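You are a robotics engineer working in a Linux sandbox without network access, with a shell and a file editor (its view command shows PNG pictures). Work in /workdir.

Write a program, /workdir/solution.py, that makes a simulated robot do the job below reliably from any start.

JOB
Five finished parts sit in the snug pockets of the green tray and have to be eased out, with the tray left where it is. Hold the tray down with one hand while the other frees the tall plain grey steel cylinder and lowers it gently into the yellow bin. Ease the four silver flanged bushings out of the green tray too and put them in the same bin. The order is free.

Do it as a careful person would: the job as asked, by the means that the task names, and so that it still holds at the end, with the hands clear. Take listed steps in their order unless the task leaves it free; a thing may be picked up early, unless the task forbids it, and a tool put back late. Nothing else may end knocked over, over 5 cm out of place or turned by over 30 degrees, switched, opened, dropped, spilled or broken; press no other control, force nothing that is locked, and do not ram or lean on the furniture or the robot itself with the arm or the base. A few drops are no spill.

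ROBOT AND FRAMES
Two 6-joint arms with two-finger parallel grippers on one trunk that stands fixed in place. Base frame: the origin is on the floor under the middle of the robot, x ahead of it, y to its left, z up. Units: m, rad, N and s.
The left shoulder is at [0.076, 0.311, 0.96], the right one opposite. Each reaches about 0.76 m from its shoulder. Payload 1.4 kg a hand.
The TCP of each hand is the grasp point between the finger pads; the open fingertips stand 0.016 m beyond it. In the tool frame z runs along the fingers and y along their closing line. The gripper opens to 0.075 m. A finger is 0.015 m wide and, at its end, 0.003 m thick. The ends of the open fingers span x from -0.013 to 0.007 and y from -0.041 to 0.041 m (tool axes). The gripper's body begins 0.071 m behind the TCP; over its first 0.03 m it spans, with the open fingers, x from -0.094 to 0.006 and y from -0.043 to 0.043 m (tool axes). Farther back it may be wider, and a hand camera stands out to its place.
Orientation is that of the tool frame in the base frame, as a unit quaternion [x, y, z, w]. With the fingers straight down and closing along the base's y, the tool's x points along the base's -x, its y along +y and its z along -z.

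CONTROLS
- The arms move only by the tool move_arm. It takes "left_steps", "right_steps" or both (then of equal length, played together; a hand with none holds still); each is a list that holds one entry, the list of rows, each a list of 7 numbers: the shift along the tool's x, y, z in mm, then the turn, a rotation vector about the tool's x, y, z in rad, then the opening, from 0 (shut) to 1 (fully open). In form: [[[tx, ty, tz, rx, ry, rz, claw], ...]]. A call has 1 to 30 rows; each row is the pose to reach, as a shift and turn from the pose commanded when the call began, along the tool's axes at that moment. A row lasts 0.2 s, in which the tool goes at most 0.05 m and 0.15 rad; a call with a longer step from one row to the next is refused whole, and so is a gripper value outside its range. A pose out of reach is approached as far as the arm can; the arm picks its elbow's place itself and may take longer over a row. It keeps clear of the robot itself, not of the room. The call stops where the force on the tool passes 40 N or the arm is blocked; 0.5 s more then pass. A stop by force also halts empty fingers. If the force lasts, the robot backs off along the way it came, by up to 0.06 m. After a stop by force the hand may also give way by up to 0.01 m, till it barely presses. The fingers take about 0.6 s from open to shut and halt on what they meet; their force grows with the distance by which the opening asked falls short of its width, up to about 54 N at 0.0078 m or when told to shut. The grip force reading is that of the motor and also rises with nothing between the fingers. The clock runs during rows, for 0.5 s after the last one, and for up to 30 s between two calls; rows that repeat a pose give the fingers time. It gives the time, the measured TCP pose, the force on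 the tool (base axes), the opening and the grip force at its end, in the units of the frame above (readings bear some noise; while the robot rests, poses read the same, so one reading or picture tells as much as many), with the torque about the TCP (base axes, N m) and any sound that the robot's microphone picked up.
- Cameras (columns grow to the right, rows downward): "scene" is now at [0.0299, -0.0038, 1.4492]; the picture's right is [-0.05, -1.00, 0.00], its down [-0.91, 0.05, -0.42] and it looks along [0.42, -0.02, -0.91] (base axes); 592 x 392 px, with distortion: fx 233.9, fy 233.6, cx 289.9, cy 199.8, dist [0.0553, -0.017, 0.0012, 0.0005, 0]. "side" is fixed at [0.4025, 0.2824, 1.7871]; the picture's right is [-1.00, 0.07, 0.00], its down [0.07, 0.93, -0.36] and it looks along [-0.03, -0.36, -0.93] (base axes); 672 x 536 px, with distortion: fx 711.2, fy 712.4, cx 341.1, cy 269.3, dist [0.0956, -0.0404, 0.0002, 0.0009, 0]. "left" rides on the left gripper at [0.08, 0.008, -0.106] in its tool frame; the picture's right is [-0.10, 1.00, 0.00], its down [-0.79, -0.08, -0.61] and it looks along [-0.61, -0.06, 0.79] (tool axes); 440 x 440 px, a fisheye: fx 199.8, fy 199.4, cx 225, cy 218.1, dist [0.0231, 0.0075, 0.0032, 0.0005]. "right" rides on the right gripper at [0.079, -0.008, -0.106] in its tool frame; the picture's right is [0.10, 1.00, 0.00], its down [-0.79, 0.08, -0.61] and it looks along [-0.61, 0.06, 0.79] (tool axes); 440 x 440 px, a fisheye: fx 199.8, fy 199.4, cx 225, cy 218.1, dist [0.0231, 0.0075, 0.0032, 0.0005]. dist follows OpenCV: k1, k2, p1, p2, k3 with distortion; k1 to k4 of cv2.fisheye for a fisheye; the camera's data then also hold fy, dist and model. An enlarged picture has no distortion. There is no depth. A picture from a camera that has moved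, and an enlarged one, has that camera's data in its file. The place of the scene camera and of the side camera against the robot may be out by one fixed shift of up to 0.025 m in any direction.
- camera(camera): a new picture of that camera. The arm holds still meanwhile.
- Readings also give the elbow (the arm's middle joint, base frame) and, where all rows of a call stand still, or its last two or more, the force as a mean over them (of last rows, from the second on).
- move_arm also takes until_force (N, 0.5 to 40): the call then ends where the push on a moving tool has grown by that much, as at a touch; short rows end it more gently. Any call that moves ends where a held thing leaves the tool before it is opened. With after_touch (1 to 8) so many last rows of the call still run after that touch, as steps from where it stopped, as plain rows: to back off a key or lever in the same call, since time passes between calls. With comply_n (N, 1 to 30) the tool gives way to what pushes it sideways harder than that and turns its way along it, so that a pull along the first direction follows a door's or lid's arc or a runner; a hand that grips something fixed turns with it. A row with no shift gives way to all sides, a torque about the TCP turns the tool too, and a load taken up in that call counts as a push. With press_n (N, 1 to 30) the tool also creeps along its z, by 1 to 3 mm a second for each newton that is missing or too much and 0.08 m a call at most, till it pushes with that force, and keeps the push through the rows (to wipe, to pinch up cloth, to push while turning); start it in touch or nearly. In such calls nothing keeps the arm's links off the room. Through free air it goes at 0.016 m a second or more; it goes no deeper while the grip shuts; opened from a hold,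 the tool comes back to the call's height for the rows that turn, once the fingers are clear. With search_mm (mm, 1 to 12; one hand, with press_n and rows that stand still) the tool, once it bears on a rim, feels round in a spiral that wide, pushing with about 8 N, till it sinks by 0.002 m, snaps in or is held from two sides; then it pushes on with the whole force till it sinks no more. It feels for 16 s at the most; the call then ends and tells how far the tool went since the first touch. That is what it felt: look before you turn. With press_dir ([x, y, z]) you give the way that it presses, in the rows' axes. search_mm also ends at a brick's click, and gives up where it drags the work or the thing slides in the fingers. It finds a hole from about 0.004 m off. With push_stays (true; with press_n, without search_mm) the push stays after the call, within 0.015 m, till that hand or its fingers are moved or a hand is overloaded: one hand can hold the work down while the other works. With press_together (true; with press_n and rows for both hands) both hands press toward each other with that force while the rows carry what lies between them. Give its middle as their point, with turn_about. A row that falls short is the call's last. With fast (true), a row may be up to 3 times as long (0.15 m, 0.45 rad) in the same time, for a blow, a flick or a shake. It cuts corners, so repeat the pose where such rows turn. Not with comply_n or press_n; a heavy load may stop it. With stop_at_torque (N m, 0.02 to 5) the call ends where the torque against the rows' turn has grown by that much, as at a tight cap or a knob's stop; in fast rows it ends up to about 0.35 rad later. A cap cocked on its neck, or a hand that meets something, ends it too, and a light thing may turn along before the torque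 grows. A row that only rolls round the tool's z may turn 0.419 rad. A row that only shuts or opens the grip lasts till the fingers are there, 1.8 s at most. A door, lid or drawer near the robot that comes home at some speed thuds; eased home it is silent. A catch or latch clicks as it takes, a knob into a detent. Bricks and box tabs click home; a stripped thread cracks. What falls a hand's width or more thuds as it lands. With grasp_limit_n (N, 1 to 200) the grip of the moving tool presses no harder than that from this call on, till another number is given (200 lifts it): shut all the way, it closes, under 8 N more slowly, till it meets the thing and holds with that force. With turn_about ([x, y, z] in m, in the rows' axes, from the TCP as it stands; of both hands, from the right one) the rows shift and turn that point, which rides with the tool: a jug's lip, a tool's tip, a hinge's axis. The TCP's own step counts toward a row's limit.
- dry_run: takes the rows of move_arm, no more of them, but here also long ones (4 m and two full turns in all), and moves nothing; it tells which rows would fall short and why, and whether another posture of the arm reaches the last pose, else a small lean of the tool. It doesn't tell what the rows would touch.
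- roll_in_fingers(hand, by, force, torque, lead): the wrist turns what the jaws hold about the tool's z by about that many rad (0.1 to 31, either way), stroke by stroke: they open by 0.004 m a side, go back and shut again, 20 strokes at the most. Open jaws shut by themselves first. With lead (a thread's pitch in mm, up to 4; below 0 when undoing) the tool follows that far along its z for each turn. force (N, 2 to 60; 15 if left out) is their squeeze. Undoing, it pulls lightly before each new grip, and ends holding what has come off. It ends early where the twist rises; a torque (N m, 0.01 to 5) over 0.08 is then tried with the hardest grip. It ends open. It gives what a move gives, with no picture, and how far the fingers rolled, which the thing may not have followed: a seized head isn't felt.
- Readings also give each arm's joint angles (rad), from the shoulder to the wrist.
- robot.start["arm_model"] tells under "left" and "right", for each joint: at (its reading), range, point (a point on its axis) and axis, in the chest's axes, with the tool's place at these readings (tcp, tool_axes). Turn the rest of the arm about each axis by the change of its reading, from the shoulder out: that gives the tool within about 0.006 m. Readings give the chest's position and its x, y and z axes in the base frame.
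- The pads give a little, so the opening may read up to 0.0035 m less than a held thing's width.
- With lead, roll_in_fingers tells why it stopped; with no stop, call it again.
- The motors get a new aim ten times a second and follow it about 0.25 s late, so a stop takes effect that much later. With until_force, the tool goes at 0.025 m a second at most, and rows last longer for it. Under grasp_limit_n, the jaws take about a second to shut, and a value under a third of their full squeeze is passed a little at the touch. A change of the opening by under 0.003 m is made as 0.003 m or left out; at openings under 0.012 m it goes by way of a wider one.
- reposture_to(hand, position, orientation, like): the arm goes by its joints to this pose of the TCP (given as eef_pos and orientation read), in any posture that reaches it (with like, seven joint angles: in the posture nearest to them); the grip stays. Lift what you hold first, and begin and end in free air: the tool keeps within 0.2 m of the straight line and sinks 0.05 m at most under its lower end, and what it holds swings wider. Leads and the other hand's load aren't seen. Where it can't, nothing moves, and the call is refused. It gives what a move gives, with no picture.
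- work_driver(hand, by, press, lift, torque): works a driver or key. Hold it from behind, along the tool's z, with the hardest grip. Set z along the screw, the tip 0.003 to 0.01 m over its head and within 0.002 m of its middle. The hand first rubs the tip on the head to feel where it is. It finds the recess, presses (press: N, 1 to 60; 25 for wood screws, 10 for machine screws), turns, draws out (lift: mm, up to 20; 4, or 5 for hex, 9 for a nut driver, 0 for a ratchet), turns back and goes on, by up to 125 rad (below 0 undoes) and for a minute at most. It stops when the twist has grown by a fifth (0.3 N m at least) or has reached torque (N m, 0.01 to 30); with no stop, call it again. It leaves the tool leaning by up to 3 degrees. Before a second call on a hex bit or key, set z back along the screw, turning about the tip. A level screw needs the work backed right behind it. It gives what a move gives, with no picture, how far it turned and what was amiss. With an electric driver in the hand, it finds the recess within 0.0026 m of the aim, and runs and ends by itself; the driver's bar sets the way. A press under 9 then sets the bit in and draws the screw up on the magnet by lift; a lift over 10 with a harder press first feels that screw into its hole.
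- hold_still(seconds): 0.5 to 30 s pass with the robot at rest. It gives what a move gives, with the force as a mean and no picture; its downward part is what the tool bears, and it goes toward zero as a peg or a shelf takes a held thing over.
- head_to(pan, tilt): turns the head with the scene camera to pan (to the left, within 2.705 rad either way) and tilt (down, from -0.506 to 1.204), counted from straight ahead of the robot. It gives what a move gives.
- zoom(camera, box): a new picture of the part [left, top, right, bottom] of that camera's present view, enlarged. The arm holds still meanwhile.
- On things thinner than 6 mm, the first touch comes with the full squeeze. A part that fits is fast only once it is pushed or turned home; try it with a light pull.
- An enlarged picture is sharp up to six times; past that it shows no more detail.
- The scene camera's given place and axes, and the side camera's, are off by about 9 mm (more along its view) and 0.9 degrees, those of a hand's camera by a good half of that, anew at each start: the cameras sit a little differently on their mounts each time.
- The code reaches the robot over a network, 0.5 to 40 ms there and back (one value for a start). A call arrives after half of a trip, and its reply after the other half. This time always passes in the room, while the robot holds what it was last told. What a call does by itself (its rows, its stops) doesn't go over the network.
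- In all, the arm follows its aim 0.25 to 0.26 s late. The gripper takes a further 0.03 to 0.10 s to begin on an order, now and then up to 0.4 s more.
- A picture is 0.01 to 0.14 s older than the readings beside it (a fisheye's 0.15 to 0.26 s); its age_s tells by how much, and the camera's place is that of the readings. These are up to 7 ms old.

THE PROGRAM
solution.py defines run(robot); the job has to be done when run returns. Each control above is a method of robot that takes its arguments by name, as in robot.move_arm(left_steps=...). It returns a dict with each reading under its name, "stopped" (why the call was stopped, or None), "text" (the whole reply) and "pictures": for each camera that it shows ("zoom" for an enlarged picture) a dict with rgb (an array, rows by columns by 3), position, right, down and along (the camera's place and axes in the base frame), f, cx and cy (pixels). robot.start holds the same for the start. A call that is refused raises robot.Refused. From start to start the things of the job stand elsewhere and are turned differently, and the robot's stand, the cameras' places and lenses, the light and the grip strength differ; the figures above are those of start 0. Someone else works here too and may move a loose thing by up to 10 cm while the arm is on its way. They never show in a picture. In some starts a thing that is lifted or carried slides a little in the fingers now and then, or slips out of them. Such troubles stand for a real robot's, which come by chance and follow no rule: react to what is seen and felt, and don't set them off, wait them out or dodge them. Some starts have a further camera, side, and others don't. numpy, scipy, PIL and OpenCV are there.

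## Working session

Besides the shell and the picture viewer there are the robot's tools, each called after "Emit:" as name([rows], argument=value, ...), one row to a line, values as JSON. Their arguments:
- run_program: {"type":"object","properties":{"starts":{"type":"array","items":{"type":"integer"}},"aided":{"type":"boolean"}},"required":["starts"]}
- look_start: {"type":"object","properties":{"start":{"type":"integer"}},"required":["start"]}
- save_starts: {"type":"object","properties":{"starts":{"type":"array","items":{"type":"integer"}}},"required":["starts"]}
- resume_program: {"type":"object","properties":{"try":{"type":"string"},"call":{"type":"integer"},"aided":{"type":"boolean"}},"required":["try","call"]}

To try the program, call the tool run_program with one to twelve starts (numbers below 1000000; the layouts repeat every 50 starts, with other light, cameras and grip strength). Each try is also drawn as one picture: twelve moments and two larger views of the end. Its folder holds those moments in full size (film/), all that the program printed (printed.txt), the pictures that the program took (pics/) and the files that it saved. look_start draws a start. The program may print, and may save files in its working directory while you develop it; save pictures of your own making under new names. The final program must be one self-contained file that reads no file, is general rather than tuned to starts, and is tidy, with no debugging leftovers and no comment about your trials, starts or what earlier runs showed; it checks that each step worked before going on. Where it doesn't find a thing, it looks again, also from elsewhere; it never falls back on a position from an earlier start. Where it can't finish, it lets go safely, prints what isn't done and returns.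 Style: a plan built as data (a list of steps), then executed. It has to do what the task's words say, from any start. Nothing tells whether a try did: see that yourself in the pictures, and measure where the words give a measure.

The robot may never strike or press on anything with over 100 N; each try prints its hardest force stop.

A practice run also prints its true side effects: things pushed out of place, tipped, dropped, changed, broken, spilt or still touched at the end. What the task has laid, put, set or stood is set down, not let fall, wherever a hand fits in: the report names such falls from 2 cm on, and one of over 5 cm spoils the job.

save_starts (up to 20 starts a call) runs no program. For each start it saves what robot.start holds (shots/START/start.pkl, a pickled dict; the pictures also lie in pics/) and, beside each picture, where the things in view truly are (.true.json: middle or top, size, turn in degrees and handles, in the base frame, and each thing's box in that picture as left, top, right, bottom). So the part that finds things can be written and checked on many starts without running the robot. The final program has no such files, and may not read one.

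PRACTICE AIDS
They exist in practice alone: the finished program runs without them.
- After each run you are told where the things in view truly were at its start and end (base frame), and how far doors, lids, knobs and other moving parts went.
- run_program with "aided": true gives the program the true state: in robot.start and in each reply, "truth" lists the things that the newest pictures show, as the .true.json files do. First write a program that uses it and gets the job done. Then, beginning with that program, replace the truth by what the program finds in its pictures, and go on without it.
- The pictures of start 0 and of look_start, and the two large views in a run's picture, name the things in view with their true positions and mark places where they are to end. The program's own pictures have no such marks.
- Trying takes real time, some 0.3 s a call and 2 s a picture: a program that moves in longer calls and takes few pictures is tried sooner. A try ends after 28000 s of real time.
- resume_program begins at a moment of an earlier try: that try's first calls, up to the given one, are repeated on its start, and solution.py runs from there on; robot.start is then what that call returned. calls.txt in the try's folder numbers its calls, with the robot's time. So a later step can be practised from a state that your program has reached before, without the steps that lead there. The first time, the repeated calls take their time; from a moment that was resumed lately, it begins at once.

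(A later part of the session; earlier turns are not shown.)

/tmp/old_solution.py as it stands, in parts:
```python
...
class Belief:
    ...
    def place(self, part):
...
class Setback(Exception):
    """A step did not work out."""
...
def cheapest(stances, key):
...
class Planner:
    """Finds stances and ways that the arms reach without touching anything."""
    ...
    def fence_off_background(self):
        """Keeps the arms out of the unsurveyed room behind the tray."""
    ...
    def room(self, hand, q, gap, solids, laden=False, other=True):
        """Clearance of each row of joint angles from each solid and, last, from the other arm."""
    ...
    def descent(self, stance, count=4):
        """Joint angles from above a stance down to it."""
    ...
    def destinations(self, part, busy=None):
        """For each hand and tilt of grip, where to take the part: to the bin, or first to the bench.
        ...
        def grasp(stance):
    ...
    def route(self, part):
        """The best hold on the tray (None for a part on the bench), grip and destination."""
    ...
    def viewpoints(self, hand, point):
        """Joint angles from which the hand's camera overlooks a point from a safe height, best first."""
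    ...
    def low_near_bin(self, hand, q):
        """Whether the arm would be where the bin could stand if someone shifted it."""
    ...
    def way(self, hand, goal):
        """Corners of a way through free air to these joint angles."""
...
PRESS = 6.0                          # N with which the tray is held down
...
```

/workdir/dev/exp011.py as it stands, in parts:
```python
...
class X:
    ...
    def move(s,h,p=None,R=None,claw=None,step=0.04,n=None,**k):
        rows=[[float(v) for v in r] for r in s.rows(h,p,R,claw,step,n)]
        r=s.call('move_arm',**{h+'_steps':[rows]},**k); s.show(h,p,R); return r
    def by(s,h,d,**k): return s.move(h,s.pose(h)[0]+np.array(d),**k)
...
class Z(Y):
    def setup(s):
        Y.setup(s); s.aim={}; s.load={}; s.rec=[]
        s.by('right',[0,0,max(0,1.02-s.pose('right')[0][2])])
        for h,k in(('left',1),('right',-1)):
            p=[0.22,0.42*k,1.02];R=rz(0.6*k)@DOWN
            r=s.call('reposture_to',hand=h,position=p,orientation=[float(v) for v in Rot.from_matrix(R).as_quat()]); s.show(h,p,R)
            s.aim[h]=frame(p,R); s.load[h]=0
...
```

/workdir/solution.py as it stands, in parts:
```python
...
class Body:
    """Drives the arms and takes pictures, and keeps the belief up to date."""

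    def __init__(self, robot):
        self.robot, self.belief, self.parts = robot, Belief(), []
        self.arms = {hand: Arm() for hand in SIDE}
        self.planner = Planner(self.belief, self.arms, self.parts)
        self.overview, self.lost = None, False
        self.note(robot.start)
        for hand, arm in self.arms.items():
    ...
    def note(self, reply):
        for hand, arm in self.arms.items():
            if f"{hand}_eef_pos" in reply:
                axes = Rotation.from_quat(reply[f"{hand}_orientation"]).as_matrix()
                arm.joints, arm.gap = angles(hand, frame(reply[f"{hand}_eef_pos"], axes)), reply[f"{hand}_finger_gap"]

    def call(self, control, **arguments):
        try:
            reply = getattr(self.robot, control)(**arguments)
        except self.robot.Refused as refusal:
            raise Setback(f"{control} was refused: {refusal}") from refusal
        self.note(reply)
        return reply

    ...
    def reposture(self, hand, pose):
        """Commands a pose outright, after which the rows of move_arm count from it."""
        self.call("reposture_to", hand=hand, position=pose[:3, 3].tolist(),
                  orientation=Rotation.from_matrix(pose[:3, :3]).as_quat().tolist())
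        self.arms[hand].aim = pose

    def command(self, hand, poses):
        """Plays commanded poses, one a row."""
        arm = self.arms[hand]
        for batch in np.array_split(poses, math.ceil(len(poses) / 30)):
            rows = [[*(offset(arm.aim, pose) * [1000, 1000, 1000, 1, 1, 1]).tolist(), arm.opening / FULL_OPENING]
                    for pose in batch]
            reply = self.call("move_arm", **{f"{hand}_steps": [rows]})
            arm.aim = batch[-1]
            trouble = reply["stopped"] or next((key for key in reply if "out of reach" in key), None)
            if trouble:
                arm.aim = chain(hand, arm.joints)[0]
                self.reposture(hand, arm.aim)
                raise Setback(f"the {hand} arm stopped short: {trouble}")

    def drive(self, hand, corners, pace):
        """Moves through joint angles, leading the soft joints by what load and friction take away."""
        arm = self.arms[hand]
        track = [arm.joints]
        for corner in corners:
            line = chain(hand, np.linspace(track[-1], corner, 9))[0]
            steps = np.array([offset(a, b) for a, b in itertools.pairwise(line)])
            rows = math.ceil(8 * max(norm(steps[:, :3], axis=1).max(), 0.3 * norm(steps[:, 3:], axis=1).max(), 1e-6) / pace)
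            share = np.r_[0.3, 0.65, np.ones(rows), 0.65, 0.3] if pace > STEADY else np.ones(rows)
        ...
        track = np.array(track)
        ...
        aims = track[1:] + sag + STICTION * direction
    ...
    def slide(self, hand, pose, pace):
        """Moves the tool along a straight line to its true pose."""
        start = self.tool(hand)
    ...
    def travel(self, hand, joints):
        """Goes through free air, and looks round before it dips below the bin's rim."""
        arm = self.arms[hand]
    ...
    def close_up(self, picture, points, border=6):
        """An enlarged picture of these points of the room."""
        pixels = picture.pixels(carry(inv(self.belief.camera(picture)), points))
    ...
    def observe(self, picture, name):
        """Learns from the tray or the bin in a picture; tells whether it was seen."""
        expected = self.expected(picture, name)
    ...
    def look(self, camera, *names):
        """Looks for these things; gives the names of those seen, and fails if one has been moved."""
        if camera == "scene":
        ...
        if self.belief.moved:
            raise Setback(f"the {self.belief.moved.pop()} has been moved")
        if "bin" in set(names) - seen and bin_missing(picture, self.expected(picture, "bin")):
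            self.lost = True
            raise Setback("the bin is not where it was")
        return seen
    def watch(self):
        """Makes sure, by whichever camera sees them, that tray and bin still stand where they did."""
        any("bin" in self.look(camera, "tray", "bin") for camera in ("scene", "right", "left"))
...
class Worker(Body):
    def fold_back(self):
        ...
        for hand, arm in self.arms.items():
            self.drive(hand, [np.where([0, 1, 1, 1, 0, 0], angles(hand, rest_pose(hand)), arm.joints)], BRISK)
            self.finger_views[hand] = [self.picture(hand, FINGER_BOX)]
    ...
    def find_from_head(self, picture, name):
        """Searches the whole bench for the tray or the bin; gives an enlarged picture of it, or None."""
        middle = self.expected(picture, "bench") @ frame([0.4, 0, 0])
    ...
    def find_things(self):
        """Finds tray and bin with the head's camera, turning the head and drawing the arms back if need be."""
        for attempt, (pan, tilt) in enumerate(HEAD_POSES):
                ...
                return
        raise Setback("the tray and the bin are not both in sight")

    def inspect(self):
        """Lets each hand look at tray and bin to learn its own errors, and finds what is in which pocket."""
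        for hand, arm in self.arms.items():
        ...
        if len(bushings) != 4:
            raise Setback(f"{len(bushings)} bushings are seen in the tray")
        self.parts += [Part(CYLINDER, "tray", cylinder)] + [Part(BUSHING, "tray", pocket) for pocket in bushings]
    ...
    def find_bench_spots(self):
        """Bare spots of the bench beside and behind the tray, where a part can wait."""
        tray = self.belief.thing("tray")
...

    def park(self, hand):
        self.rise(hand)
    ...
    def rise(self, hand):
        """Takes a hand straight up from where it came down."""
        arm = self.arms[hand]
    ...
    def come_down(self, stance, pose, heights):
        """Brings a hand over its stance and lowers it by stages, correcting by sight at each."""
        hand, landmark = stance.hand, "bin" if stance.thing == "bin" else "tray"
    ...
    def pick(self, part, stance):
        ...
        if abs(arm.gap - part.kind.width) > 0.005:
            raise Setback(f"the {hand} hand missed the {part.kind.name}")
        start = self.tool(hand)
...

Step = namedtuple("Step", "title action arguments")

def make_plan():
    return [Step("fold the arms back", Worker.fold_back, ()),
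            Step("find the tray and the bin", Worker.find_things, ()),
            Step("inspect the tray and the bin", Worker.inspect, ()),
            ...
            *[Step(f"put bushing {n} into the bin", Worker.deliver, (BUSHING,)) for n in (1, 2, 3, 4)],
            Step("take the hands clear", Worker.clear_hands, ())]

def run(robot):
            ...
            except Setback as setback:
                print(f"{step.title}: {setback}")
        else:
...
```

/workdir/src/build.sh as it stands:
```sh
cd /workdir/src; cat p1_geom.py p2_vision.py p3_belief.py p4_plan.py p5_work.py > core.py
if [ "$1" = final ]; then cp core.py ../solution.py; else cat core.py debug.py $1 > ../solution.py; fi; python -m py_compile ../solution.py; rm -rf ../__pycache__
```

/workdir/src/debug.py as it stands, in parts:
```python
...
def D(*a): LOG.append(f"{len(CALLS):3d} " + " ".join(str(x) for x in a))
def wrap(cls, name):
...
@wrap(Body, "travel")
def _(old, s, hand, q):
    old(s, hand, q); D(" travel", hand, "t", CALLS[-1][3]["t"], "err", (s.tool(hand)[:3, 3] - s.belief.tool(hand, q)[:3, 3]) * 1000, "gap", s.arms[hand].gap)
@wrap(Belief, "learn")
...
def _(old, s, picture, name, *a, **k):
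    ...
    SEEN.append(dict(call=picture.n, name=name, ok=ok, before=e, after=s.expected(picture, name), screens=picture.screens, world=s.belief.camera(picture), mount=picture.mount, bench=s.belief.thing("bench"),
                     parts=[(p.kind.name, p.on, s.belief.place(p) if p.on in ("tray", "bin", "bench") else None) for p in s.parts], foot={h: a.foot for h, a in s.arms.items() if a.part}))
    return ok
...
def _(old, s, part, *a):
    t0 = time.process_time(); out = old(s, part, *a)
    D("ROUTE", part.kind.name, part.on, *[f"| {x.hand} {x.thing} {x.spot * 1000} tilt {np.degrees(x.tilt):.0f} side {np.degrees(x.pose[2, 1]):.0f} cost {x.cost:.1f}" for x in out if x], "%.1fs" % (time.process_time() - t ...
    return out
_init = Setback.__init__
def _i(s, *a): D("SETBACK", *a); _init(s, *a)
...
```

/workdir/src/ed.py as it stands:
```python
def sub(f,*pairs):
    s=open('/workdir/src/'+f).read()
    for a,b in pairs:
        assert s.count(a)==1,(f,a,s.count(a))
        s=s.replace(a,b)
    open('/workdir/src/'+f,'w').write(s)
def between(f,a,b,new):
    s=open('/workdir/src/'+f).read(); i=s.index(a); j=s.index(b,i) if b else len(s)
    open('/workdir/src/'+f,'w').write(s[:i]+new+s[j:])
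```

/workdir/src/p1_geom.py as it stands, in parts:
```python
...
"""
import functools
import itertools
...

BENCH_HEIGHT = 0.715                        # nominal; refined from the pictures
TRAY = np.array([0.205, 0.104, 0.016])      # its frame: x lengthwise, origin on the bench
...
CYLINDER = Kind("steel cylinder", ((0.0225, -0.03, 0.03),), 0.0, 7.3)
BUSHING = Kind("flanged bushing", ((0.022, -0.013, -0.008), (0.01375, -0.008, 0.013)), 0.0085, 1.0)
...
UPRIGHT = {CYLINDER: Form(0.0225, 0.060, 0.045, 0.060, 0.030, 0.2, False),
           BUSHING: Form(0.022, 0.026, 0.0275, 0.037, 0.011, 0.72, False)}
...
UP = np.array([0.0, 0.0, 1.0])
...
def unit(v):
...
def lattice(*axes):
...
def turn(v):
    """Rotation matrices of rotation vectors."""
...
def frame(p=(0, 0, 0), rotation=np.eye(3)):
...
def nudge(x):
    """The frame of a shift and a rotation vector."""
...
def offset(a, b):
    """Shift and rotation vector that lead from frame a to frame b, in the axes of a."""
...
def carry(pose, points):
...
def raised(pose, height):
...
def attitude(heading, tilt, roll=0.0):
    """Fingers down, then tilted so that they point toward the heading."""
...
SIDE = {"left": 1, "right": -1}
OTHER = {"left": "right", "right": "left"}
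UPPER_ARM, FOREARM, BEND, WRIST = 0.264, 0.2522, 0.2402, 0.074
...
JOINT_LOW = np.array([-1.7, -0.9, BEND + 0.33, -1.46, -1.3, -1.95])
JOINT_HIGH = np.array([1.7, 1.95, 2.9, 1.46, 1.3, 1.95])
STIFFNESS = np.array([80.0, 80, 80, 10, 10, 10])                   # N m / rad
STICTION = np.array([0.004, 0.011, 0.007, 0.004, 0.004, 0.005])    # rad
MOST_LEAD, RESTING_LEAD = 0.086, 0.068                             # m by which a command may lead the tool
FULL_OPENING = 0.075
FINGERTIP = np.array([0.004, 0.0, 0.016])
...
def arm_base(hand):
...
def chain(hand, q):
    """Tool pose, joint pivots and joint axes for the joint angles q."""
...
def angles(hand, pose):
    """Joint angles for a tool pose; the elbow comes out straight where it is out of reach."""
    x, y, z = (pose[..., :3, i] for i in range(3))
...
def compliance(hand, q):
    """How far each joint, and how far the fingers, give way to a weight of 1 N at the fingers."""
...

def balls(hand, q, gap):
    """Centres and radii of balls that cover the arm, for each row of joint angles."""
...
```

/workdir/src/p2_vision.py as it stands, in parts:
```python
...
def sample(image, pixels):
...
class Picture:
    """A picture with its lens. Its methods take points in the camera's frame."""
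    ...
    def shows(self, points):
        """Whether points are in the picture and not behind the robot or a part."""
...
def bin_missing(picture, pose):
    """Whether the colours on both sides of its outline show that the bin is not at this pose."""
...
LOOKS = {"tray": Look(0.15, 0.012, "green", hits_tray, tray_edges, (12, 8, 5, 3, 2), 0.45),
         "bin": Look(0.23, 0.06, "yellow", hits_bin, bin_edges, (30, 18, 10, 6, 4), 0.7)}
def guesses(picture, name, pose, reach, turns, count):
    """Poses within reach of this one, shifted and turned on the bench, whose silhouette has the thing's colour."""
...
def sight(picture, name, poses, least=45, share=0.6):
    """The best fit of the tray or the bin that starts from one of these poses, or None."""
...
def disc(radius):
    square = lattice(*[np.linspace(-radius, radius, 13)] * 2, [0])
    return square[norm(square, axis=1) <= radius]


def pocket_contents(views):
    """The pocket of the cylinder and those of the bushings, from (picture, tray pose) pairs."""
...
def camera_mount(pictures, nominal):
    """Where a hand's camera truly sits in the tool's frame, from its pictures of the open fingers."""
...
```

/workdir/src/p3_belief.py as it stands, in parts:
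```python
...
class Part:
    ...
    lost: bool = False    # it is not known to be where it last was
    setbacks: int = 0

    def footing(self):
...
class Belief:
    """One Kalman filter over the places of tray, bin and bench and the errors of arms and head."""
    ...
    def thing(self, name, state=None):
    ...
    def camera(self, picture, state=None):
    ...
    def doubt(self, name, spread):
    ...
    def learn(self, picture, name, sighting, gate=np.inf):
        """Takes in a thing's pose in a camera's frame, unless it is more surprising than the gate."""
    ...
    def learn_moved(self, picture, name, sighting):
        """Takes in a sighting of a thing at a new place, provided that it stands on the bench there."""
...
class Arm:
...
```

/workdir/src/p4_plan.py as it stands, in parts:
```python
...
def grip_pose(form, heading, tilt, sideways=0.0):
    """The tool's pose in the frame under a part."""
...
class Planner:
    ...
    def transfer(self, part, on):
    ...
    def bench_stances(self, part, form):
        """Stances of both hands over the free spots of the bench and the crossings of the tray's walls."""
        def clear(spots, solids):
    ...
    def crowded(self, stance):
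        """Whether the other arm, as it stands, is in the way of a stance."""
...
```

View /workdir/view/a.png

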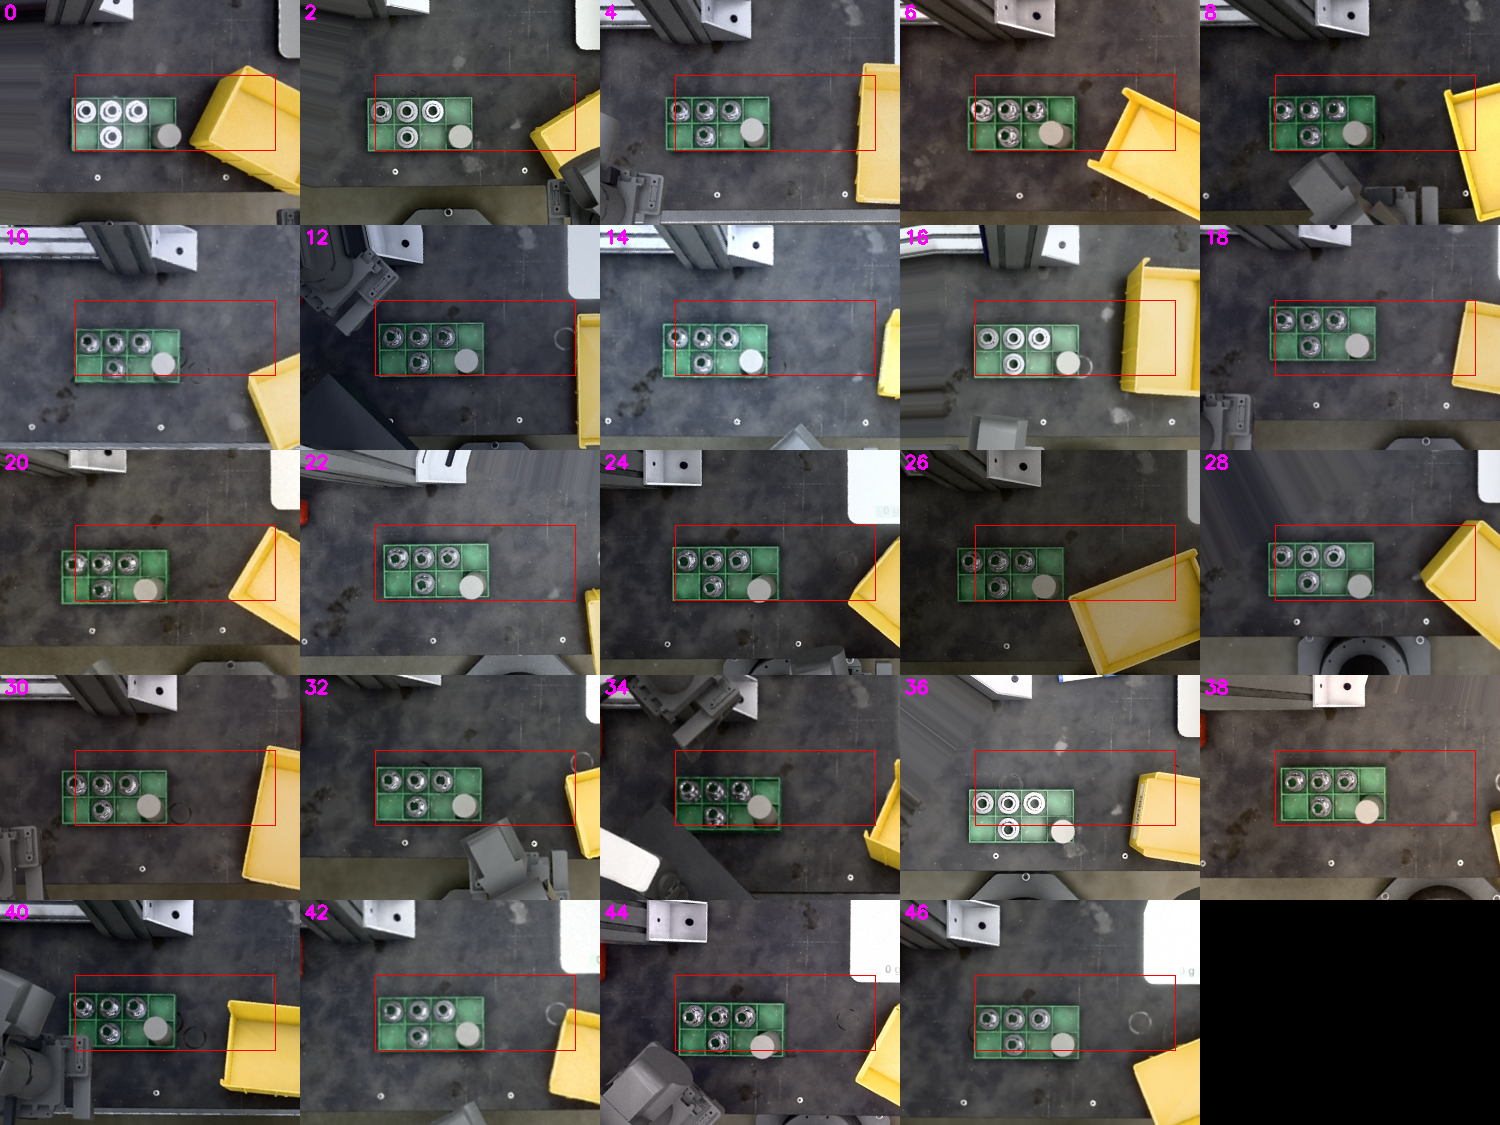

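```bash
cd /workdir/src; cp p5_work.py /tmp/p5_old.py; cat > p5_work.py <<'E'
# ------------------------------------------------------------------ moving and looking

BRISK, STEADY, GENTLE, EASING = 0.035, 0.012, 0.004, 0.0025   # m a row
FINGER_BOX = [115, 125, 335, 345]                             # the fingers in a hand's picture
HEAD_POSES = [(-0.05, 1.05), (0.4, 1.1), (-0.5, 1.05), (0.0, 0.8)]


def rest_pose(hand, wide=False):
    side = SIDE[hand]
    return frame([0.07, 0.53 * side, 1.03] if wide else [0.2, 0.46 * side, 1.02], attitude((1.5 if wide else 0.8) * side, 0))


def square(middle, half):
    return middle + lattice([-half, half], [-half, half], [0.03])


def travel_length(a, b):
    step = offset(a, b)
    return max(norm(step[:3]), 0.3 * norm(step[3:]), 1e-6)


class Body:
    """Drives the arms and takes pictures, and keeps the belief up to date."""

    def __init__(self, robot):
        self.robot, self.belief, self.parts = robot, Belief(), []
        self.arms = {hand: Arm() for hand in SIDE}
        self.planner = Planner(self.belief, self.arms, self.parts)
        self.overview, self.astray = None, False
        self.note(robot.start)
        for hand, arm in self.arms.items():
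            arm.aim = chain(hand, arm.joints)[0]
            arm.mount = inv(arm.aim) @ Picture(hand, robot.start["pictures"][hand]).pose

    def note(self, reply):
        for hand, arm in self.arms.items():
            if f"{hand}_eef_pos" in reply:
                axes = Rotation.from_quat(reply[f"{hand}_orientation"]).as_matrix()
                arm.joints, arm.gap = angles(hand, frame(reply[f"{hand}_eef_pos"], axes)), reply[f"{hand}_finger_gap"]

    def call(self, control, **arguments):
        try:
            reply = getattr(self.robot, control)(**arguments)
        except self.robot.Refused as refusal:
            raise Setback(f"{control} was refused: {refusal}") from refusal
        self.note(reply)
        return reply

    def tool(self, hand):
        return self.belief.tool(hand, self.arms[hand].joints)

    def reposture(self, hand, pose):
        """Commands a pose outright, after which the rows of move_arm count from it."""
        self.call("reposture_to", hand=hand, position=pose[:3, 3].tolist(),
                  orientation=Rotation.from_matrix(pose[:3, :3]).as_quat().tolist())
        self.arms[hand].aim = pose

    def command(self, hand, poses):
        """Plays commanded poses, one a row, and checks that the arm got there with what it held."""
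        arm = self.arms[hand]
        for batch in np.array_split(poses, math.ceil(len(poses) / 30)):
            rows = [[*(offset(arm.aim, pose) * [1000, 1000, 1000, 1, 1, 1]).tolist(), arm.opening / FULL_OPENING]
                    for pose in batch]
            reply = self.call("move_arm", **{f"{hand}_steps": [rows]})
            arm.aim = batch[-1]
            trouble = reply["stopped"] or next((key for key in reply if "out of reach" in key), None)
            if trouble:
                self.settle()
            part = arm.part
            if part and arm.gap < 0.01:
                self.planner.transfer(part, "bench")
                part.lost, arm.part, arm.load = True, None, 0.0
                raise Setback(f"the {part.kind.name} slipped out of the {hand} hand")
            if trouble:
                raise Setback(f"the {hand} arm stopped short: {trouble}")

    def settle(self):
        """After a stop, which resets what both arms were told, tells them to stay where they are."""
        for hand, arm in self.arms.items():
            arm.load = max(arm.load, 0.0) * (arm.gap > 0.01)
            self.reposture(hand, chain(hand, resting_aim(hand, arm.joints, arm.load))[0])

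    def drive(self, hand, corners, pace):
        """Moves through joint angles, leading the soft joints by what load and friction take away."""
        arm = self.arms[hand]
        track = [arm.joints]
        for corner in corners:
            line = chain(hand, np.linspace(track[-1], corner, 9))[0]
            rows = math.ceil(8 * max(itertools.starmap(travel_length, itertools.pairwise(line))) / pace)
            share = np.r_[0.3, 0.65, np.ones(rows), 0.65, 0.3] if pace > STEADY else np.ones(rows)
            track += list(track[-1] + (corner - track[-1]) * (share.cumsum() / share.sum())[:, None])
        direction = np.clip(np.diff(track, axis=0) / 0.0006, -1, 1)
        self.belief.doubt(hand, np.array([0.004] * 3 + [0.012] * 3 + [0.002] * 3) * min(1.0, 0.15 + norm(track[-1] - track[0])))
        track = np.array(track[1:])
        sag = arm.load * compliance(hand, track)[0]
        aims = track - sag + (STICTION + LOAD_FRICTION * np.abs(sag)) * direction
        onset = math.ceil(travel_length(arm.aim, chain(hand, aims[0])[0]) / max(pace, 0.014))
        aims = np.vstack([np.linspace(angles(hand, arm.aim), aims[0], onset + 1)[1:-1], aims, aims[-1],
                          resting_aim(hand, track[-1], arm.load)])
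        aims[:, 2] = aims[:, 2].clip(BEND + 0.15)
        self.command(hand, chain(hand, aims)[0])

    def slide(self, hand, pose, pace):
        """Moves the tool along a straight line to its true pose."""
        start = self.tool(hand)
        step = offset(start, pose)
        shares = np.linspace(0, 1, 2 + int(norm(step[:3]) / 0.02))[1:]
        corners = self.belief.joints(hand, np.array([start @ nudge(step * share) for share in shares]))
        self.drive(hand, corners.clip(JOINT_LOW - [0, 0, 0.15, 0.05, 0.1, 0.05], JOINT_HIGH + 0.05), pace)

    def travel(self, hand, joints, wary=True):
        """Goes through free air, and looks round before it dips below the bin's rim."""
        arm = self.arms[hand]
        corners = self.planner.way(hand, joints)
        dips = np.flatnonzero(np.diff(1 * self.planner.low_near_bin(hand, np.vstack([arm.joints, corners]))) > 0)
        for number, leg in enumerate(np.split(corners, dips)):
            if number and wary:
                self.watch()
            if len(leg):
                self.drive(hand, leg, BRISK * (0.7 if arm.part else 1))

    def bear(self, hand, load):
        """Takes up this weight where the fingers stand or, below zero, presses straight down."""
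        self.arms[hand].load = load
        self.drive(hand, [self.arms[hand].joints], GENTLE)

    def rise(self, hand):
        """Takes a hand straight up from where it came down."""
        arm = self.arms[hand]
        if arm.stance:
            top = (self.belief.thing(arm.stance.thing) @ arm.stance.pose)[2, 3] + arm.stance.rise
            arm.load = max(arm.load, 0.0)
            self.slide(hand, raised(self.tool(hand), max(0, top - self.tool(hand)[2, 3])), STEADY)
            arm.stance = None

    def park(self, hand, wide=False):
        self.rise(hand)
        joints = angles(hand, rest_pose(hand, wide and not self.arms[hand].part))
        if norm(joints - self.arms[hand].joints) > 0.1:
            self.travel(hand, joints, wary=False)

    def set_fingers(self, hand, opening, rows=1):
        arm = self.arms[hand]
        if opening != arm.opening:
            arm.opening = opening
            self.command(hand, np.array([arm.aim] * rows))

    def picture(self, camera, box=None):
        reply = self.call("zoom", camera=camera, box=box) if box else self.call("camera", camera=camera)
        picture = Picture(camera, reply["pictures"]["zoom" if box else camera])
        if camera in self.arms:
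            arm = self.arms[camera]
            picture.joints, picture.mount, picture.gap = arm.joints, arm.mount, arm.gap
        covers = [self.belief.balls(hand, arm.joints, arm.gap) for hand, arm in self.arms.items()]
        centres, radii = [c[0] for c, _ in covers], [r + 0.003 for _, r in covers]
        for part in self.parts:
            if part.on != "bin" and not part.lost:
                (middle, axis), form = self.planner.place(part), UPRIGHT[part.kind]
                centres.append([middle + axis * form.height * share for share in (-0.1, 0.25)])
                radii.append([form.width * 0.55] * 2)
        centres, radii = carry(inv(self.belief.camera(picture)), np.vstack(centres)), np.concatenate(radii)
        apart = norm(centres, axis=1) > radii + 0.03
        picture.screens = centres[apart], radii[apart]
        return picture

    def close_up(self, picture, points, border=6):
        """An enlarged picture of these points of the room."""
        pixels = picture.pixels(carry(inv(self.belief.camera(picture)), points))
        limit = np.array(picture.rgb.shape[1::-1])
        box = np.r_[(pixels.min(0) - border).clip(0, limit - 20), (pixels.max(0) + border).clip(20, limit)]
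        return self.picture(picture.camera, box.astype(int).tolist())

    def expected(self, picture, name):
        return inv(self.belief.camera(picture)) @ self.belief.thing(name)

    def observe(self, picture, name):
        """Learns from the tray or the bin in a picture; tells whether it was seen."""
        expected = self.expected(picture, name)
        near = [expected] + guesses(picture, name, expected, 0.03, np.radians([-5, 0, 5]), 1)
        sighting = sight(picture, name, near, least=20, share=0.72)
        if sighting and self.belief.learn(picture, name, sighting, gate=60):
            return True
        sighting = sight(picture, name, near + guesses(picture, name, expected, 0.125, np.radians(range(-40, 41, 8)), 5))
        return bool(sighting) and (self.belief.learn(picture, name, sighting, gate=60)
                                   or self.belief.learn_moved(picture, name, sighting))

    def look(self, camera, *names):
        """Looks for these things; gives the names of those seen, and fails if one has been moved."""
        if camera == "scene":
            picture = self.close_up(self.overview, np.vstack([square(self.belief.thing(name)[:3, 3], 0.19) for name in names]))
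        else:
            picture = self.picture(camera)
        self.belief.moved.clear()
        seen = {name for name in names if self.observe(picture, name)}
        if self.belief.moved:
            raise Setback(f"the {self.belief.moved.pop()} has been moved")
        if "bin" in set(names) - seen and bin_missing(picture, self.expected(picture, "bin")):
            self.astray = True
            raise Setback("the bin is not where it was")
        return seen

    def watch(self):
        """Makes sure, by whichever camera sees them, that tray and bin still stand where they did."""
        any("bin" in self.look(camera, "tray", "bin") for camera in ("scene", "right", "left"))


# ------------------------------------------------------------------ finding the things

class Surveyor(Body):
    def __init__(self, robot):
        super().__init__(robot)
        self.finger_views, self.tray_views = {}, []

    def fold_back(self):
        """Raises the hands from where they stand and parks them, with pictures of the fingers on the way."""
        for hand, arm in self.arms.items():
            self.drive(hand, [np.where([0, 1, 1, 1, 0, 0], angles(hand, rest_pose(hand)), arm.joints)], BRISK)
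            self.finger_views[hand] = [self.picture(hand, FINGER_BOX)]
            self.reposture(hand, rest_pose(hand))
            self.finger_views[hand].append(self.picture(hand, FINGER_BOX))

    def find_from_head(self, name):
        """Searches the whole bench for the tray or the bin; gives an enlarged picture of it, or None."""
        middle = self.expected(self.overview, "bench") @ frame([0.4, 0, 0])
        guess = self.belief.camera(self.overview) @ guesses(self.overview, name, middle, 0.55, np.radians(range(0, 180, 10)), 1)[0]
        view = self.close_up(self.overview, square(guess[:3, 3], 0.18))
        poses = guesses(view, name, inv(self.belief.camera(view)) @ guess, 0.06, np.radians(range(0, 180, 4)), 4)
        sighting = sight(view, name, poses + [pose @ frame(rotation=turn(UP * np.pi)) for pose in poses if name == "bin"])
        if sighting and name == "tray" and (inv(self.expected(view, name)) @ sighting.pose)[0, 0] < 0:
            sighting = sight(view, name, [sighting.pose @ frame(rotation=turn(UP * np.pi))])
        return view if sighting and self.belief.learn_moved(view, name, sighting) else None

    def find_things(self):
        """Finds tray and bin with the head's camera, turning the head and drawing the arms back if need be."""
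        for attempt, (pan, tilt) in enumerate(HEAD_POSES):
            for hand, arm in self.arms.items():
                if attempt == 1 and not arm.part:
                    self.reposture(hand, rest_pose(hand, wide=True))
            self.call("head_to", pan=pan, tilt=tilt)
            self.belief.doubt("scene", [0.005] * 6)
            self.overview = self.picture("scene")
            views = [self.find_from_head(name) for name in ("tray", "bin")]
            if all(views):
                self.tray_views, self.astray = views[:1], False
                self.planner.fence_off_background()
                self.find_bench_spots()
                return
        raise Setback("the tray and the bin are not both in sight")

    def find_bench_spots(self):
        """Bare spots of the bench beside and behind the tray, where a part can wait."""
        tray = self.belief.thing("tray")
        behind = -np.sign(carry(inv(tray), np.zeros(3))[1])
        bin_at = (inv(tray) @ self.belief.thing("bin"))[0, 3]
        spots = carry(tray, lattice(np.arange(-0.1, abs(bin_at), 0.025) * np.sign(bin_at), np.arange(-0.05, 0.11, 0.025) * behind, [0]))
        patches = carry(inv(self.belief.camera(self.overview)), spots[:, None] + disc(0.045))
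        self.planner.bench_spots = spots[bare(self.overview, patches)] * [1, 1, 0]

    def overlook(self, hand, name):
        """Takes a hand over the tray or the bin; gives a picture in which it has seen that, or None."""
        arm, views = self.arms[hand], self.finger_views[hand]
        for joints in self.planner.viewpoints(hand, self.belief.thing(name)[:3, 3], 0.16)[:7:3]:
            self.travel(hand, joints)
            if len(views) < 3:
                views.append(self.picture(hand, FINGER_BOX))
                arm.mount = camera_mount(views, arm.mount)
            picture = self.picture(hand)
            if self.observe(picture, name):
                return picture
        return None

    def inspect(self):
        """Lets each hand look at tray and bin to learn its own errors, and finds what is in which pocket."""
        for hand in SIDE:
            for name in sorted(LOOKS, key=lambda name: norm(self.belief.thing(name)[:3, 3] - arm_base(hand))):
                picture = self.overlook(hand, name)
                self.tray_views += [picture] if picture and name == "tray" else []
            self.park(hand)
        cylinder, bushings = pocket_contents([(view, self.expected(view, "tray")) for view in self.tray_views])
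        if len(bushings) != 4:
            self.astray = True
            raise Setback(f"{len(bushings)} bushings are seen in the tray")
        for kind, pocket in [(CYLINDER, cylinder)] + [(BUSHING, pocket) for pocket in bushings]:
            self.parts.append(Part(kind, "tray", pocket + UP * UPRIGHT[kind].height / 2, UP))

    def locate(self, part):
        raise RuntimeError("locate")


# ------------------------------------------------------------------ the steps of the job

class Worker(Surveyor):
    def goal(self, stance, height=0.0):
        return raised(self.belief.thing(stance.thing) @ stance.pose, height)

    def fail_at(self, stance, reason):
        self.planner.shunned.append(stance)
        raise Setback(f"the {stance.hand} hand {reason}")

    def come_down(self, stance, heights):
        """Brings a hand over its stance and lowers it by stages, correcting by sight at each."""
        hand, landmarks = stance.hand, ["bin"] if stance.thing == "bin" else ["tray", "bin"]
        self.travel(hand, self.belief.joints(hand, self.goal(stance, stance.rise)))
        self.watch()
        if not any(self.look(hand, name) for name in landmarks):
            self.fail_at(stance, f"does not see the {landmarks[0]}")
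        self.slide(hand, self.goal(stance, stance.rise), STEADY)
        self.arms[hand].stance = stance
        for height in heights:
            self.slide(hand, self.goal(stance, height), STEADY)
            any(self.look(hand, name) for name in landmarks)
            if norm((self.tool(hand) - self.goal(stance))[:2, 3]) > 0.002:
                self.slide(hand, self.goal(stance, height), GENTLE)

    def hold_tray(self, stance):
        hand = stance.hand
        self.rise(hand)
        self.set_fingers(hand, 0.0)
        self.come_down(stance, [0.02])
        self.slide(hand, self.goal(stance), GENTLE)
        self.bear(hand, -PRESS / 2)
        self.bear(hand, -PRESS)
        if abs(self.tool(hand) - self.goal(stance))[2, 3] > 0.007:
            self.rise(hand)
            self.fail_at(stance, "does not bear on the tray")

    def pick(self, part, stance):
        hand, arm, form = stance.hand, self.arms[stance.hand], stance.form
        self.rise(hand)
        self.set_fingers(hand, stance.opening)
        self.come_down(stance, [form.height - form.tips + 0.008])
        self.slide(hand, self.goal(stance), GENTLE)
        if norm((self.tool(hand) - self.goal(stance))[:3, 3]) > 0.0015:
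            self.slide(hand, self.goal(stance), GENTLE)
        self.set_fingers(hand, 0.0, rows=3)
        if abs(arm.gap - form.width) > 0.005:
            part.lost = not part.seated
            self.set_fingers(hand, stance.opening, rows=3)
            self.fail_at(stance, f"missed the {part.kind.name}")
        self.planner.transfer(part, hand)
        arm.part, arm.grip, arm.load, part.seated = part, stance, part.kind.weight, False
        self.slide(hand, raised(self.tool(hand), 0.024), EASING)
        self.rise(hand)

    def release(self, stance):
        """Lowers the part in hand till it is felt to rest, lets go and rises."""
        hand, arm, form = stance.hand, self.arms[stance.hand], stance.form
        arm.stance, lags = stance, []
        for height in [0.014, *np.arange(0.004, -0.022, -0.004)]:
            self.slide(hand, self.goal(stance, height), EASING)
            lags.append((self.tool(hand) - self.goal(stance, height))[2, 3])
            if lags[-1] > max(min(lags), 0) + 0.0035:
                break
        else:
            self.fail_at(stance, "feels nothing under the part")
        self.bear(hand, 0.0)
        part, arm.part = arm.part, None
        self.planner.transfer(part, stance.thing)
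        aside = (inv(self.belief.thing(stance.thing)) @ self.tool(hand) - stance.pose)[:3, 3] * [1, 1, 0]
        part.middle, part.axis = stance.spot + aside + UP * form.height / 2, unit(part.axis * ([1, 1, 0] if form.lying else UP))
        self.set_fingers(hand, form.opening, rows=3)
        self.rise(hand)

    def take_next(self):
        """Picks up the handiest part; from the tray, while the other hand holds that down."""
        def urgency(part):
            return part.seated, part.kind is BUSHING, norm(self.planner.place(part)[0] - self.belief.thing("bin")[:3, 3])

        self.watch()
        for part in sorted((part for part in self.parts if part.on != "bin"), key=urgency):
            if route := self.planner.route(part):
                break
        else:
            raise Setback("no hand can take a part on toward the bin")
        hold, grip, _ = route
        helper = self.arms[OTHER[grip.hand]]
        if not hold:
            self.park(OTHER[grip.hand])
        elif not (helper.load < 0 and helper.stance.pose is hold.pose):
            self.park(grip.hand)
            self.hold_tray(hold)
        self.pick(part, grip)

    def set_down(self, hand):
        """Puts the part in a hand into the bin, or on the bench if it cannot get there in this grip."""
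        part, grip = self.arms[hand].part, self.arms[hand].grip
        self.watch()
        goal = (self.planner.destinations(part, grip.form, 0.0).get(grasp(grip))
                or self.planner.destinations(part, grip.form, -0.002).get(grasp(grip))
                or cheapest(self.planner.bench_stances(part, grip.form), grasp).get(grasp(grip), grip))
        if goal.thing == "bench" or self.planner.crowded(goal):
            self.park(OTHER[hand])
        self.come_down(goal, [0.08, 0.028] if goal.thing == "bin" else [0.028])
        self.release(goal)

    def deliver(self, count):
        """Works on till so many parts are in the bin."""
        for _ in range(8):
            for part in self.parts:
                if part.on in SIDE:
                    self.set_down(part.on)
                if part.lost:
                    self.locate(part)
            if sum(part.on == "bin" for part in self.parts) >= count:
                return
            self.take_next()
        raise Setback("the part gets no nearer to the bin")

    def clear_hands(self):
        for hand in sorted(SIDE, key=lambda hand: self.arms[hand].load < 0):
            self.park(hand)

    def recover(self, failures):
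        """Lifts every hand that was on its way down; if that has not helped, surveys the bench anew."""
        for hand, arm in self.arms.items():
            if arm.load >= 0:
                self.rise(hand)
        if self.astray or (self.parts and failures % 3 == 0):
            self.clear_hands()
            self.find_things()

    def give_up(self):
        """Puts back what is held and takes the hands clear."""
        for hand, arm in self.arms.items():
            if arm.part:
                with contextlib.suppress(Setback):
                    self.rise(hand)
                    self.travel(hand, self.planner.descent(arm.grip)[0], wary=False)
                    self.release(arm.grip)
        for hand in SIDE:
            with contextlib.suppress(Setback):
                self.park(hand)


Step = namedtuple("Step", "title action arguments")
ATTEMPTS = 8


def make_plan():
    return [Step("fold the arms back", Worker.fold_back, ()),
            Step("find the tray and the bin", Worker.find_things, ()),
            Step("find the parts in the tray", Worker.inspect, ()),
            *[Step(f"put part {n} of 5 into the bin", Worker.deliver, (n,)) for n in range(1, 6)],
            Step("take the hands clear", Worker.clear_hands, ())]


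def carry_out(worker, step):
    """Tries a step till it works; tells whether it did."""
    for failures in range(ATTEMPTS):
        try:
            if failures:
                worker.recover(failures)
            step.action(worker, *step.arguments)
            return True
        except Setback as setback:
            print(f"{step.title}: {setback}")
    return False


def run(robot):
    worker, plan = Worker(robot), make_plan()
    for number, step in enumerate(plan):
        if not carry_out(worker, step):
            worker.give_up()
            print("Not done:", "; ".join(step.title for step in plan[number:]))
            for part in worker.parts:
                if part.on != "bin":
                    print(f"A {part.kind.name} is not in the bin.")
            return
    print("All five parts are in the bin.")
E
cat > /tmp/e.py <<'E'
from ed import *
sub('p1_geom.py',('import functools','import contextlib\nimport functools'),
('''STICTION = np.array([0.004, 0.011, 0.007, 0.004, 0.004, 0.005])    # rad
''','''STICTION = np.array([0.004, 0.011, 0.007, 0.004, 0.004, 0.005])    # rad
LOAD_FRICTION = np.array([0.0, 0.12, 0.06, 0.0, 0.0, 0.0])         # as a share of the load
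'''),
('''def balls(hand''','''def resting_aim(hand, q, load):
    """The command that keeps the joints at q under a load; at arm's length, their friction bears some of it."""
    give, lead = compliance(hand, q)
    return q - give * min(load, RESTING_LEAD / lead)


def balls(hand'''))
sub('p2_vision.py',('''def pocket_contents''','''def bare(picture, patches):
    """Which of these patches of the bench show nothing but bench, tray or bin."""
    brightness, green, yellow = (sample(image, picture.pixels(patches)) for image in (picture.brightness, picture.green, picture.yellow))
    unknown = green + yellow < 0.3
    odd = unknown & (np.abs(brightness - np.median(brightness[unknown])) > 0.55)
    return (odd | ~picture.shows(patches)).mean(1) < 0.04


def pocket_contents'''),('''    square = lattice(*[np.linspace(-radius, radius, 13)] * 2, [0])
    return square[norm(square, axis=1) <= radius]''','''    points = lattice(*[np.linspace(-radius, radius, 13)] * 2, [0])
    return points[norm(points, axis=1) <= radius]'''))
sub('p3_belief.py',('    setbacks: int = 0\n',''))
sub('p5_work.py',('def park(self, hand, wide=False)','def park(self, hand)'),('rest_pose(hand, wide and not self.arms[hand].part)','rest_pose(hand)'))
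sub('debug.py',('''parts=[(p.kind.name, p.on, s.belief.place(p) if p.on in ("tray", "bin", "bench") else None) for p in s.parts], foot={h: a.foot for h, a in s.arms.items() if a.part}))''','''parts=[(p.kind.name, p.on, *s.planner.place(p)) for p in s.parts]))'''),
('for x in out if x]','for x in out or [] if x]'),
('_init = Setback','''@wrap(Worker, "release")
def _(old, s, x):
    p = s.arms[x.hand].part; old(s, x)
    D("PUT", p.kind.name, f"{x.hand} {x.thing} {x.spot * 1000} tilt {np.degrees(x.tilt):.0f} lean {np.degrees(np.arccos(min(1, (x.pose @ inv(grip_pose(x.form, 0, x.tilt)))[2, 2]))):.0f} cost {x.cost:.1f} margin {x.margin * 1000:.1f} believed", p.middle * 1000)
_init = Setback'''))
E
PYTHONPATH=. python /tmp/e.py; bash build.sh; grep -n "viewpoints" -A12 /tmp/old_solution.py | head -16
```

```text
840:    def viewpoints(self, hand, point):
841-        """Joint angles from which the hand's camera overlooks a point from a safe height, best first."""
842-        heading, tilt, height = lattice(np.radians([0, -35, 35]), np.radians([0, 15, 30, 45]), [0.2, 0.25]).T
843-        axes = attitude(heading + self.bearing(hand, "bench", point), tilt)
844-        spots = np.tile(point * [1, 1, 0], (len(tilt), 1))
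845-        poses = frame(spots - axes[:, :, 2] * (height / np.cos(tilt))[:, None], axes)
846-        solids = [solid if solid is PLATFORM else solid._replace(margin=0.03) for solid in self.solids()]
847-        return [self.descent(s)[0] for s in self.rank(hand, "bench", spots, poses, tilt, tilt + 5 * height, 0.0, FULL_OPENING, solids, True)]
848-
849-    def low_near_bin(self, hand, q):
850-        """Whether the arm would be where the bin could stand if someone shifted it."""
851-        zone = block(self.belief.thing("bin"), BIN * [-0.5, -0.5, 0], BIN * [0.5, 0.5, 0.98], rounding=0.11)
852-        return self.room(hand, q, self.arms[hand].gap, [zone], laden=True, other=False)[:, 0] < 0
--
1118:                for joints in self.planner.viewpoints(hand, self.belief.thing(name)[:3, 3])[:3]:
1119-                    self.travel(hand, joints)
```

```bash
cd /workdir/src; sed -i 's/\[:3, 3\], 0.16)\[:7:3\]/[:3, 3], 0.2)[:7:3]/' p5_work.py; bash build.sh
```

```text
(no output)
```

Emit:
run_program(starts=[10,12,23,34], aided=true)

```text
start 10: the program ran to its end; ended at 18 s after 17 calls; force stops 0; side effects: none; picture: runs/023_start10/film.png
truly, at the start (base frame, m): pocket tray middle [0.57, 0.245, 0.723], turned -90.0 degrees; steel blank middle [0.545, 0.169, 0.749], turned -90.0 degrees; parts bin middle [0.491, -0.125, 0.777], turned 23.0 degrees; flanged bushing middle [0.545, 0.27, 0.732], turned -90.0 degrees; flanged bushing middle [0.595, 0.27, 0.732], turned -90.0 degrees; flanged bushing middle [0.595, 0.22, 0.732], turned -90.0 degrees; flanged bushing middle [0.595, 0.321, 0.732], turned -90.0 degrees; bench scale tare button middle [0.689, -0.315, 0.734], slid to -0.0 (shut 0.0, open 0.002); bench scale middle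 [0.775, -0.26, 0.724], turned -90.0 degrees
truly, at the end (base frame, m): pocket tray middle [0.57, 0.245, 0.723], turned -90.0 degrees; steel blank middle [0.545, 0.169, 0.749], turned -90.0 degrees; parts bin middle [0.491, -0.125, 0.777], turned 23.0 degrees; flanged bushing middle [0.545, 0.27, 0.732], turned -90.0 degrees; flanged bushing middle [0.595, 0.27, 0.732], turned -90.0 degrees; flanged bushing middle [0.595, 0.22, 0.732], turned -90.0 degrees; flanged bushing middle [0.595, 0.321, 0.732], turned -90.0 degrees; bench scale tare button middle [0.689, -0.315, 0.734], slid to -0.0 (shut 0.0, open 0.002)
truly, parts that move: bench scale tare button slides from 0 (shut) to 2 (open) mm: -0 at the start, -0 to -0 on the way, -0 at the end
ame, lambda self, *a, **k: f(old, self, *a, **k))
                                                                       ~^^^^^^^^^^^^^^^^^^^^
TypeError: _() got an unexpected keyword argument 'wary'

start 12: the program ran to its end; ended at 20 s after 17 calls; force stops 0; side effects: none; picture: runs/023_start12/film.png
truly, at the start (base frame, m): pocket tray middle [0.302, 0.363, 0.723], turned -45.0 degrees; steel blank middle [0.338, 0.291, 0.749], turned -45.0 degrees; parts bin middle [0.506, 0.064, 0.777], turned -45.0 degrees; flanged bushing middle [0.266, 0.363, 0.732], turned -45.0 degrees; flanged bushing middle [0.302, 0.398, 0.732], turned -45.0 degrees; flanged bushing middle [0.338, 0.363, 0.732], turned -45.0 degrees; flanged bushing middle [0.266, 0.434, 0.732], turned -45.0 degrees; reject tray middle [0.158, 0.7, 0.735], turned -45.0 degrees; marker pen middle [0.599, 0.462, 0.724], turned -37.0 degrees
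truly, at the end (base frame, m): pocket tray middle [0.302, 0.363, 0.723], turned -45.0 degrees; steel blank middle [0.338, 0.291, 0.749], turned -45.0 degrees; parts bin middle [0.506, 0.064, 0.777], turned -45.0 degrees; flanged bushing middle [0.266, 0.363, 0.732], turned -45.0 degrees; flanged bushing middle [0.302, 0.398, 0.732], turned -45.0 degrees; flanged bushing middle [0.338, 0.363, 0.732], turned -45.0 degrees; flanged bushing middle [0.266, 0.434, 0.732], turned -45.0 degrees; bench scale tare button middle [0.675, 0.158, 0.734], slid to -0.0 (shut 0.0, open 0.002); bench scale middle [0.697, 0.258, 0.724], turned -45.0 degrees; marker pen middle [0.599, 0.462, 0.724], turned -37.0 degrees; gauge lifting lever middle [0.833, 0.348, 0.9], turned to 0.0 degrees (shut 0.0, open 60.0)
truly, parts that move: bench scale tare button slides from 0 (shut) to 2 (open) mm: -0 at the start, -0 to -0 on the way, -0 at the end; gauge lifting lever turns from 0 (shut) to 60 (open) degrees: 0 at the start, 0 to 0 on the way, 0 at the end
ame, lambda self, *a, **k: f(old, self, *a, **k))
                                                                       ~^^^^^^^^^^^^^^^^^^^^
TypeError: _() got an unexpected keyword argument 'wary'

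start 23: the program ran to its end; ended at 24 s after 23 calls; force stops 0; side effects: none; picture: runs/023_start23/film.png
truly, at the start (base frame, m): pocket tray middle [0.52, 0.206, 0.723], turned -90.0 degrees; steel blank middle [0.495, 0.13, 0.749], turned -90.0 degrees; parts bin middle [0.477, -0.003, 0.777], turned -97.0 degrees; flanged bushing middle [0.495, 0.231, 0.732], turned -90.0 degrees; flanged bushing middle [0.545, 0.231, 0.732], turned -90.0 degrees; flanged bushing middle [0.545, 0.181, 0.732], turned -90.0 degrees; flanged bushing middle [0.545, 0.282, 0.732], turned -90.0 degrees; bench scale tare button middle [0.639, -0.315, 0.734], slid to -0.0 (shut 0.0, open 0.002); bench scale middle [0.725, -0.26, 0.724], turned -90.0 degrees
truly, at the end (base frame, m): pocket tray middle [0.52, 0.206, 0.723], turned -90.0 degrees; steel blank middle [0.495, 0.13, 0.749], turned -90.0 degrees; parts bin middle [0.477, -0.003, 0.777], turned -97.0 degrees; flanged bushing middle [0.495, 0.231, 0.732], turned -90.0 degrees; flanged bushing middle [0.545, 0.231, 0.732], turned -90.0 degrees; flanged bushing middle [0.545, 0.181, 0.732], turned -90.0 degrees; flanged bushing middle [0.545, 0.282, 0.732], turned -90.0 degrees; marker pen middle [0.8, 0.066, 0.724], turned -82.0 degrees; bench scale tare button middle [0.639, -0.315, 0.734], slid to -0.0 (shut 0.0, open 0.002)
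truly, parts that move: bench scale tare button slides from 0 (shut) to 2 (open) mm: -0 at the start, -0 to -0 on the way, -0 at the end
ame, lambda self, *a, **k: f(old, self, *a, **k))
                                                                       ~^^^^^^^^^^^^^^^^^^^^
TypeError: _() got an unexpected keyword argument 'wary'

start 34: the program ran to its end; ended at 19 s after 17 calls; force stops 0; side effects: none; picture: runs/023_start34/film.png
truly, at the start (base frame, m): pocket tray middle [0.252, 0.413, 0.723], turned -45.0 degrees; steel blank middle [0.287, 0.342, 0.749], turned -45.0 degrees; parts bin middle [0.487, 0.066, 0.777], turned -158.0 degrees; flanged bushing middle [0.216, 0.413, 0.732], turned -45.0 degrees; flanged bushing middle [0.252, 0.449, 0.732], turned -45.0 degrees; flanged bushing middle [0.287, 0.413, 0.732], turned -45.0 degrees; flanged bushing middle [0.216, 0.484, 0.732], turned -45.0 degrees; marker pen middle [0.549, 0.512, 0.724], turned -37.0 degrees
truly, at the end (base frame, m): pocket tray middle [0.252, 0.413, 0.723], turned -45.0 degrees; steel blank middle [0.287, 0.342, 0.749], turned -45.0 degrees; parts bin middle [0.487, 0.066, 0.777], turned -158.0 degrees; flanged bushing middle [0.216, 0.413, 0.732], turned -45.0 degrees; flanged bushing middle [0.252, 0.449, 0.732], turned -45.0 degrees; flanged bushing middle [0.287, 0.413, 0.732], turned -45.0 degrees; flanged bushing middle [0.216, 0.484, 0.732], turned -45.0 degrees; bench scale tare button middle [0.675, 0.158, 0.734], slid to -0.0 (shut 0.0, open 0.002); bench scale middle [0.697, 0.258, 0.724], turned -45.0 degrees
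truly, parts that move: bench scale tare button slides from 0 (shut) to 2 (open) mm: -0 at the start, -0 to -0 on the way, -0 at the end
ame, lambda self, *a, **k: f(old, self, *a, **k))
                                                                       ~^^^^^^^^^^^^^^^^^^^^
TypeError: _() got an unexpected keyword argument 'wary'
```

```bash
cd /workdir/src; sed -i 's/def _(old, s, hand, q):/def _(old, s, hand, q, **k):/; s/old(s, hand, q); D(" travel"/old(s, hand, q, **k); D(" travel"/' debug.py; bash build.sh
```

```text
(no output)
```

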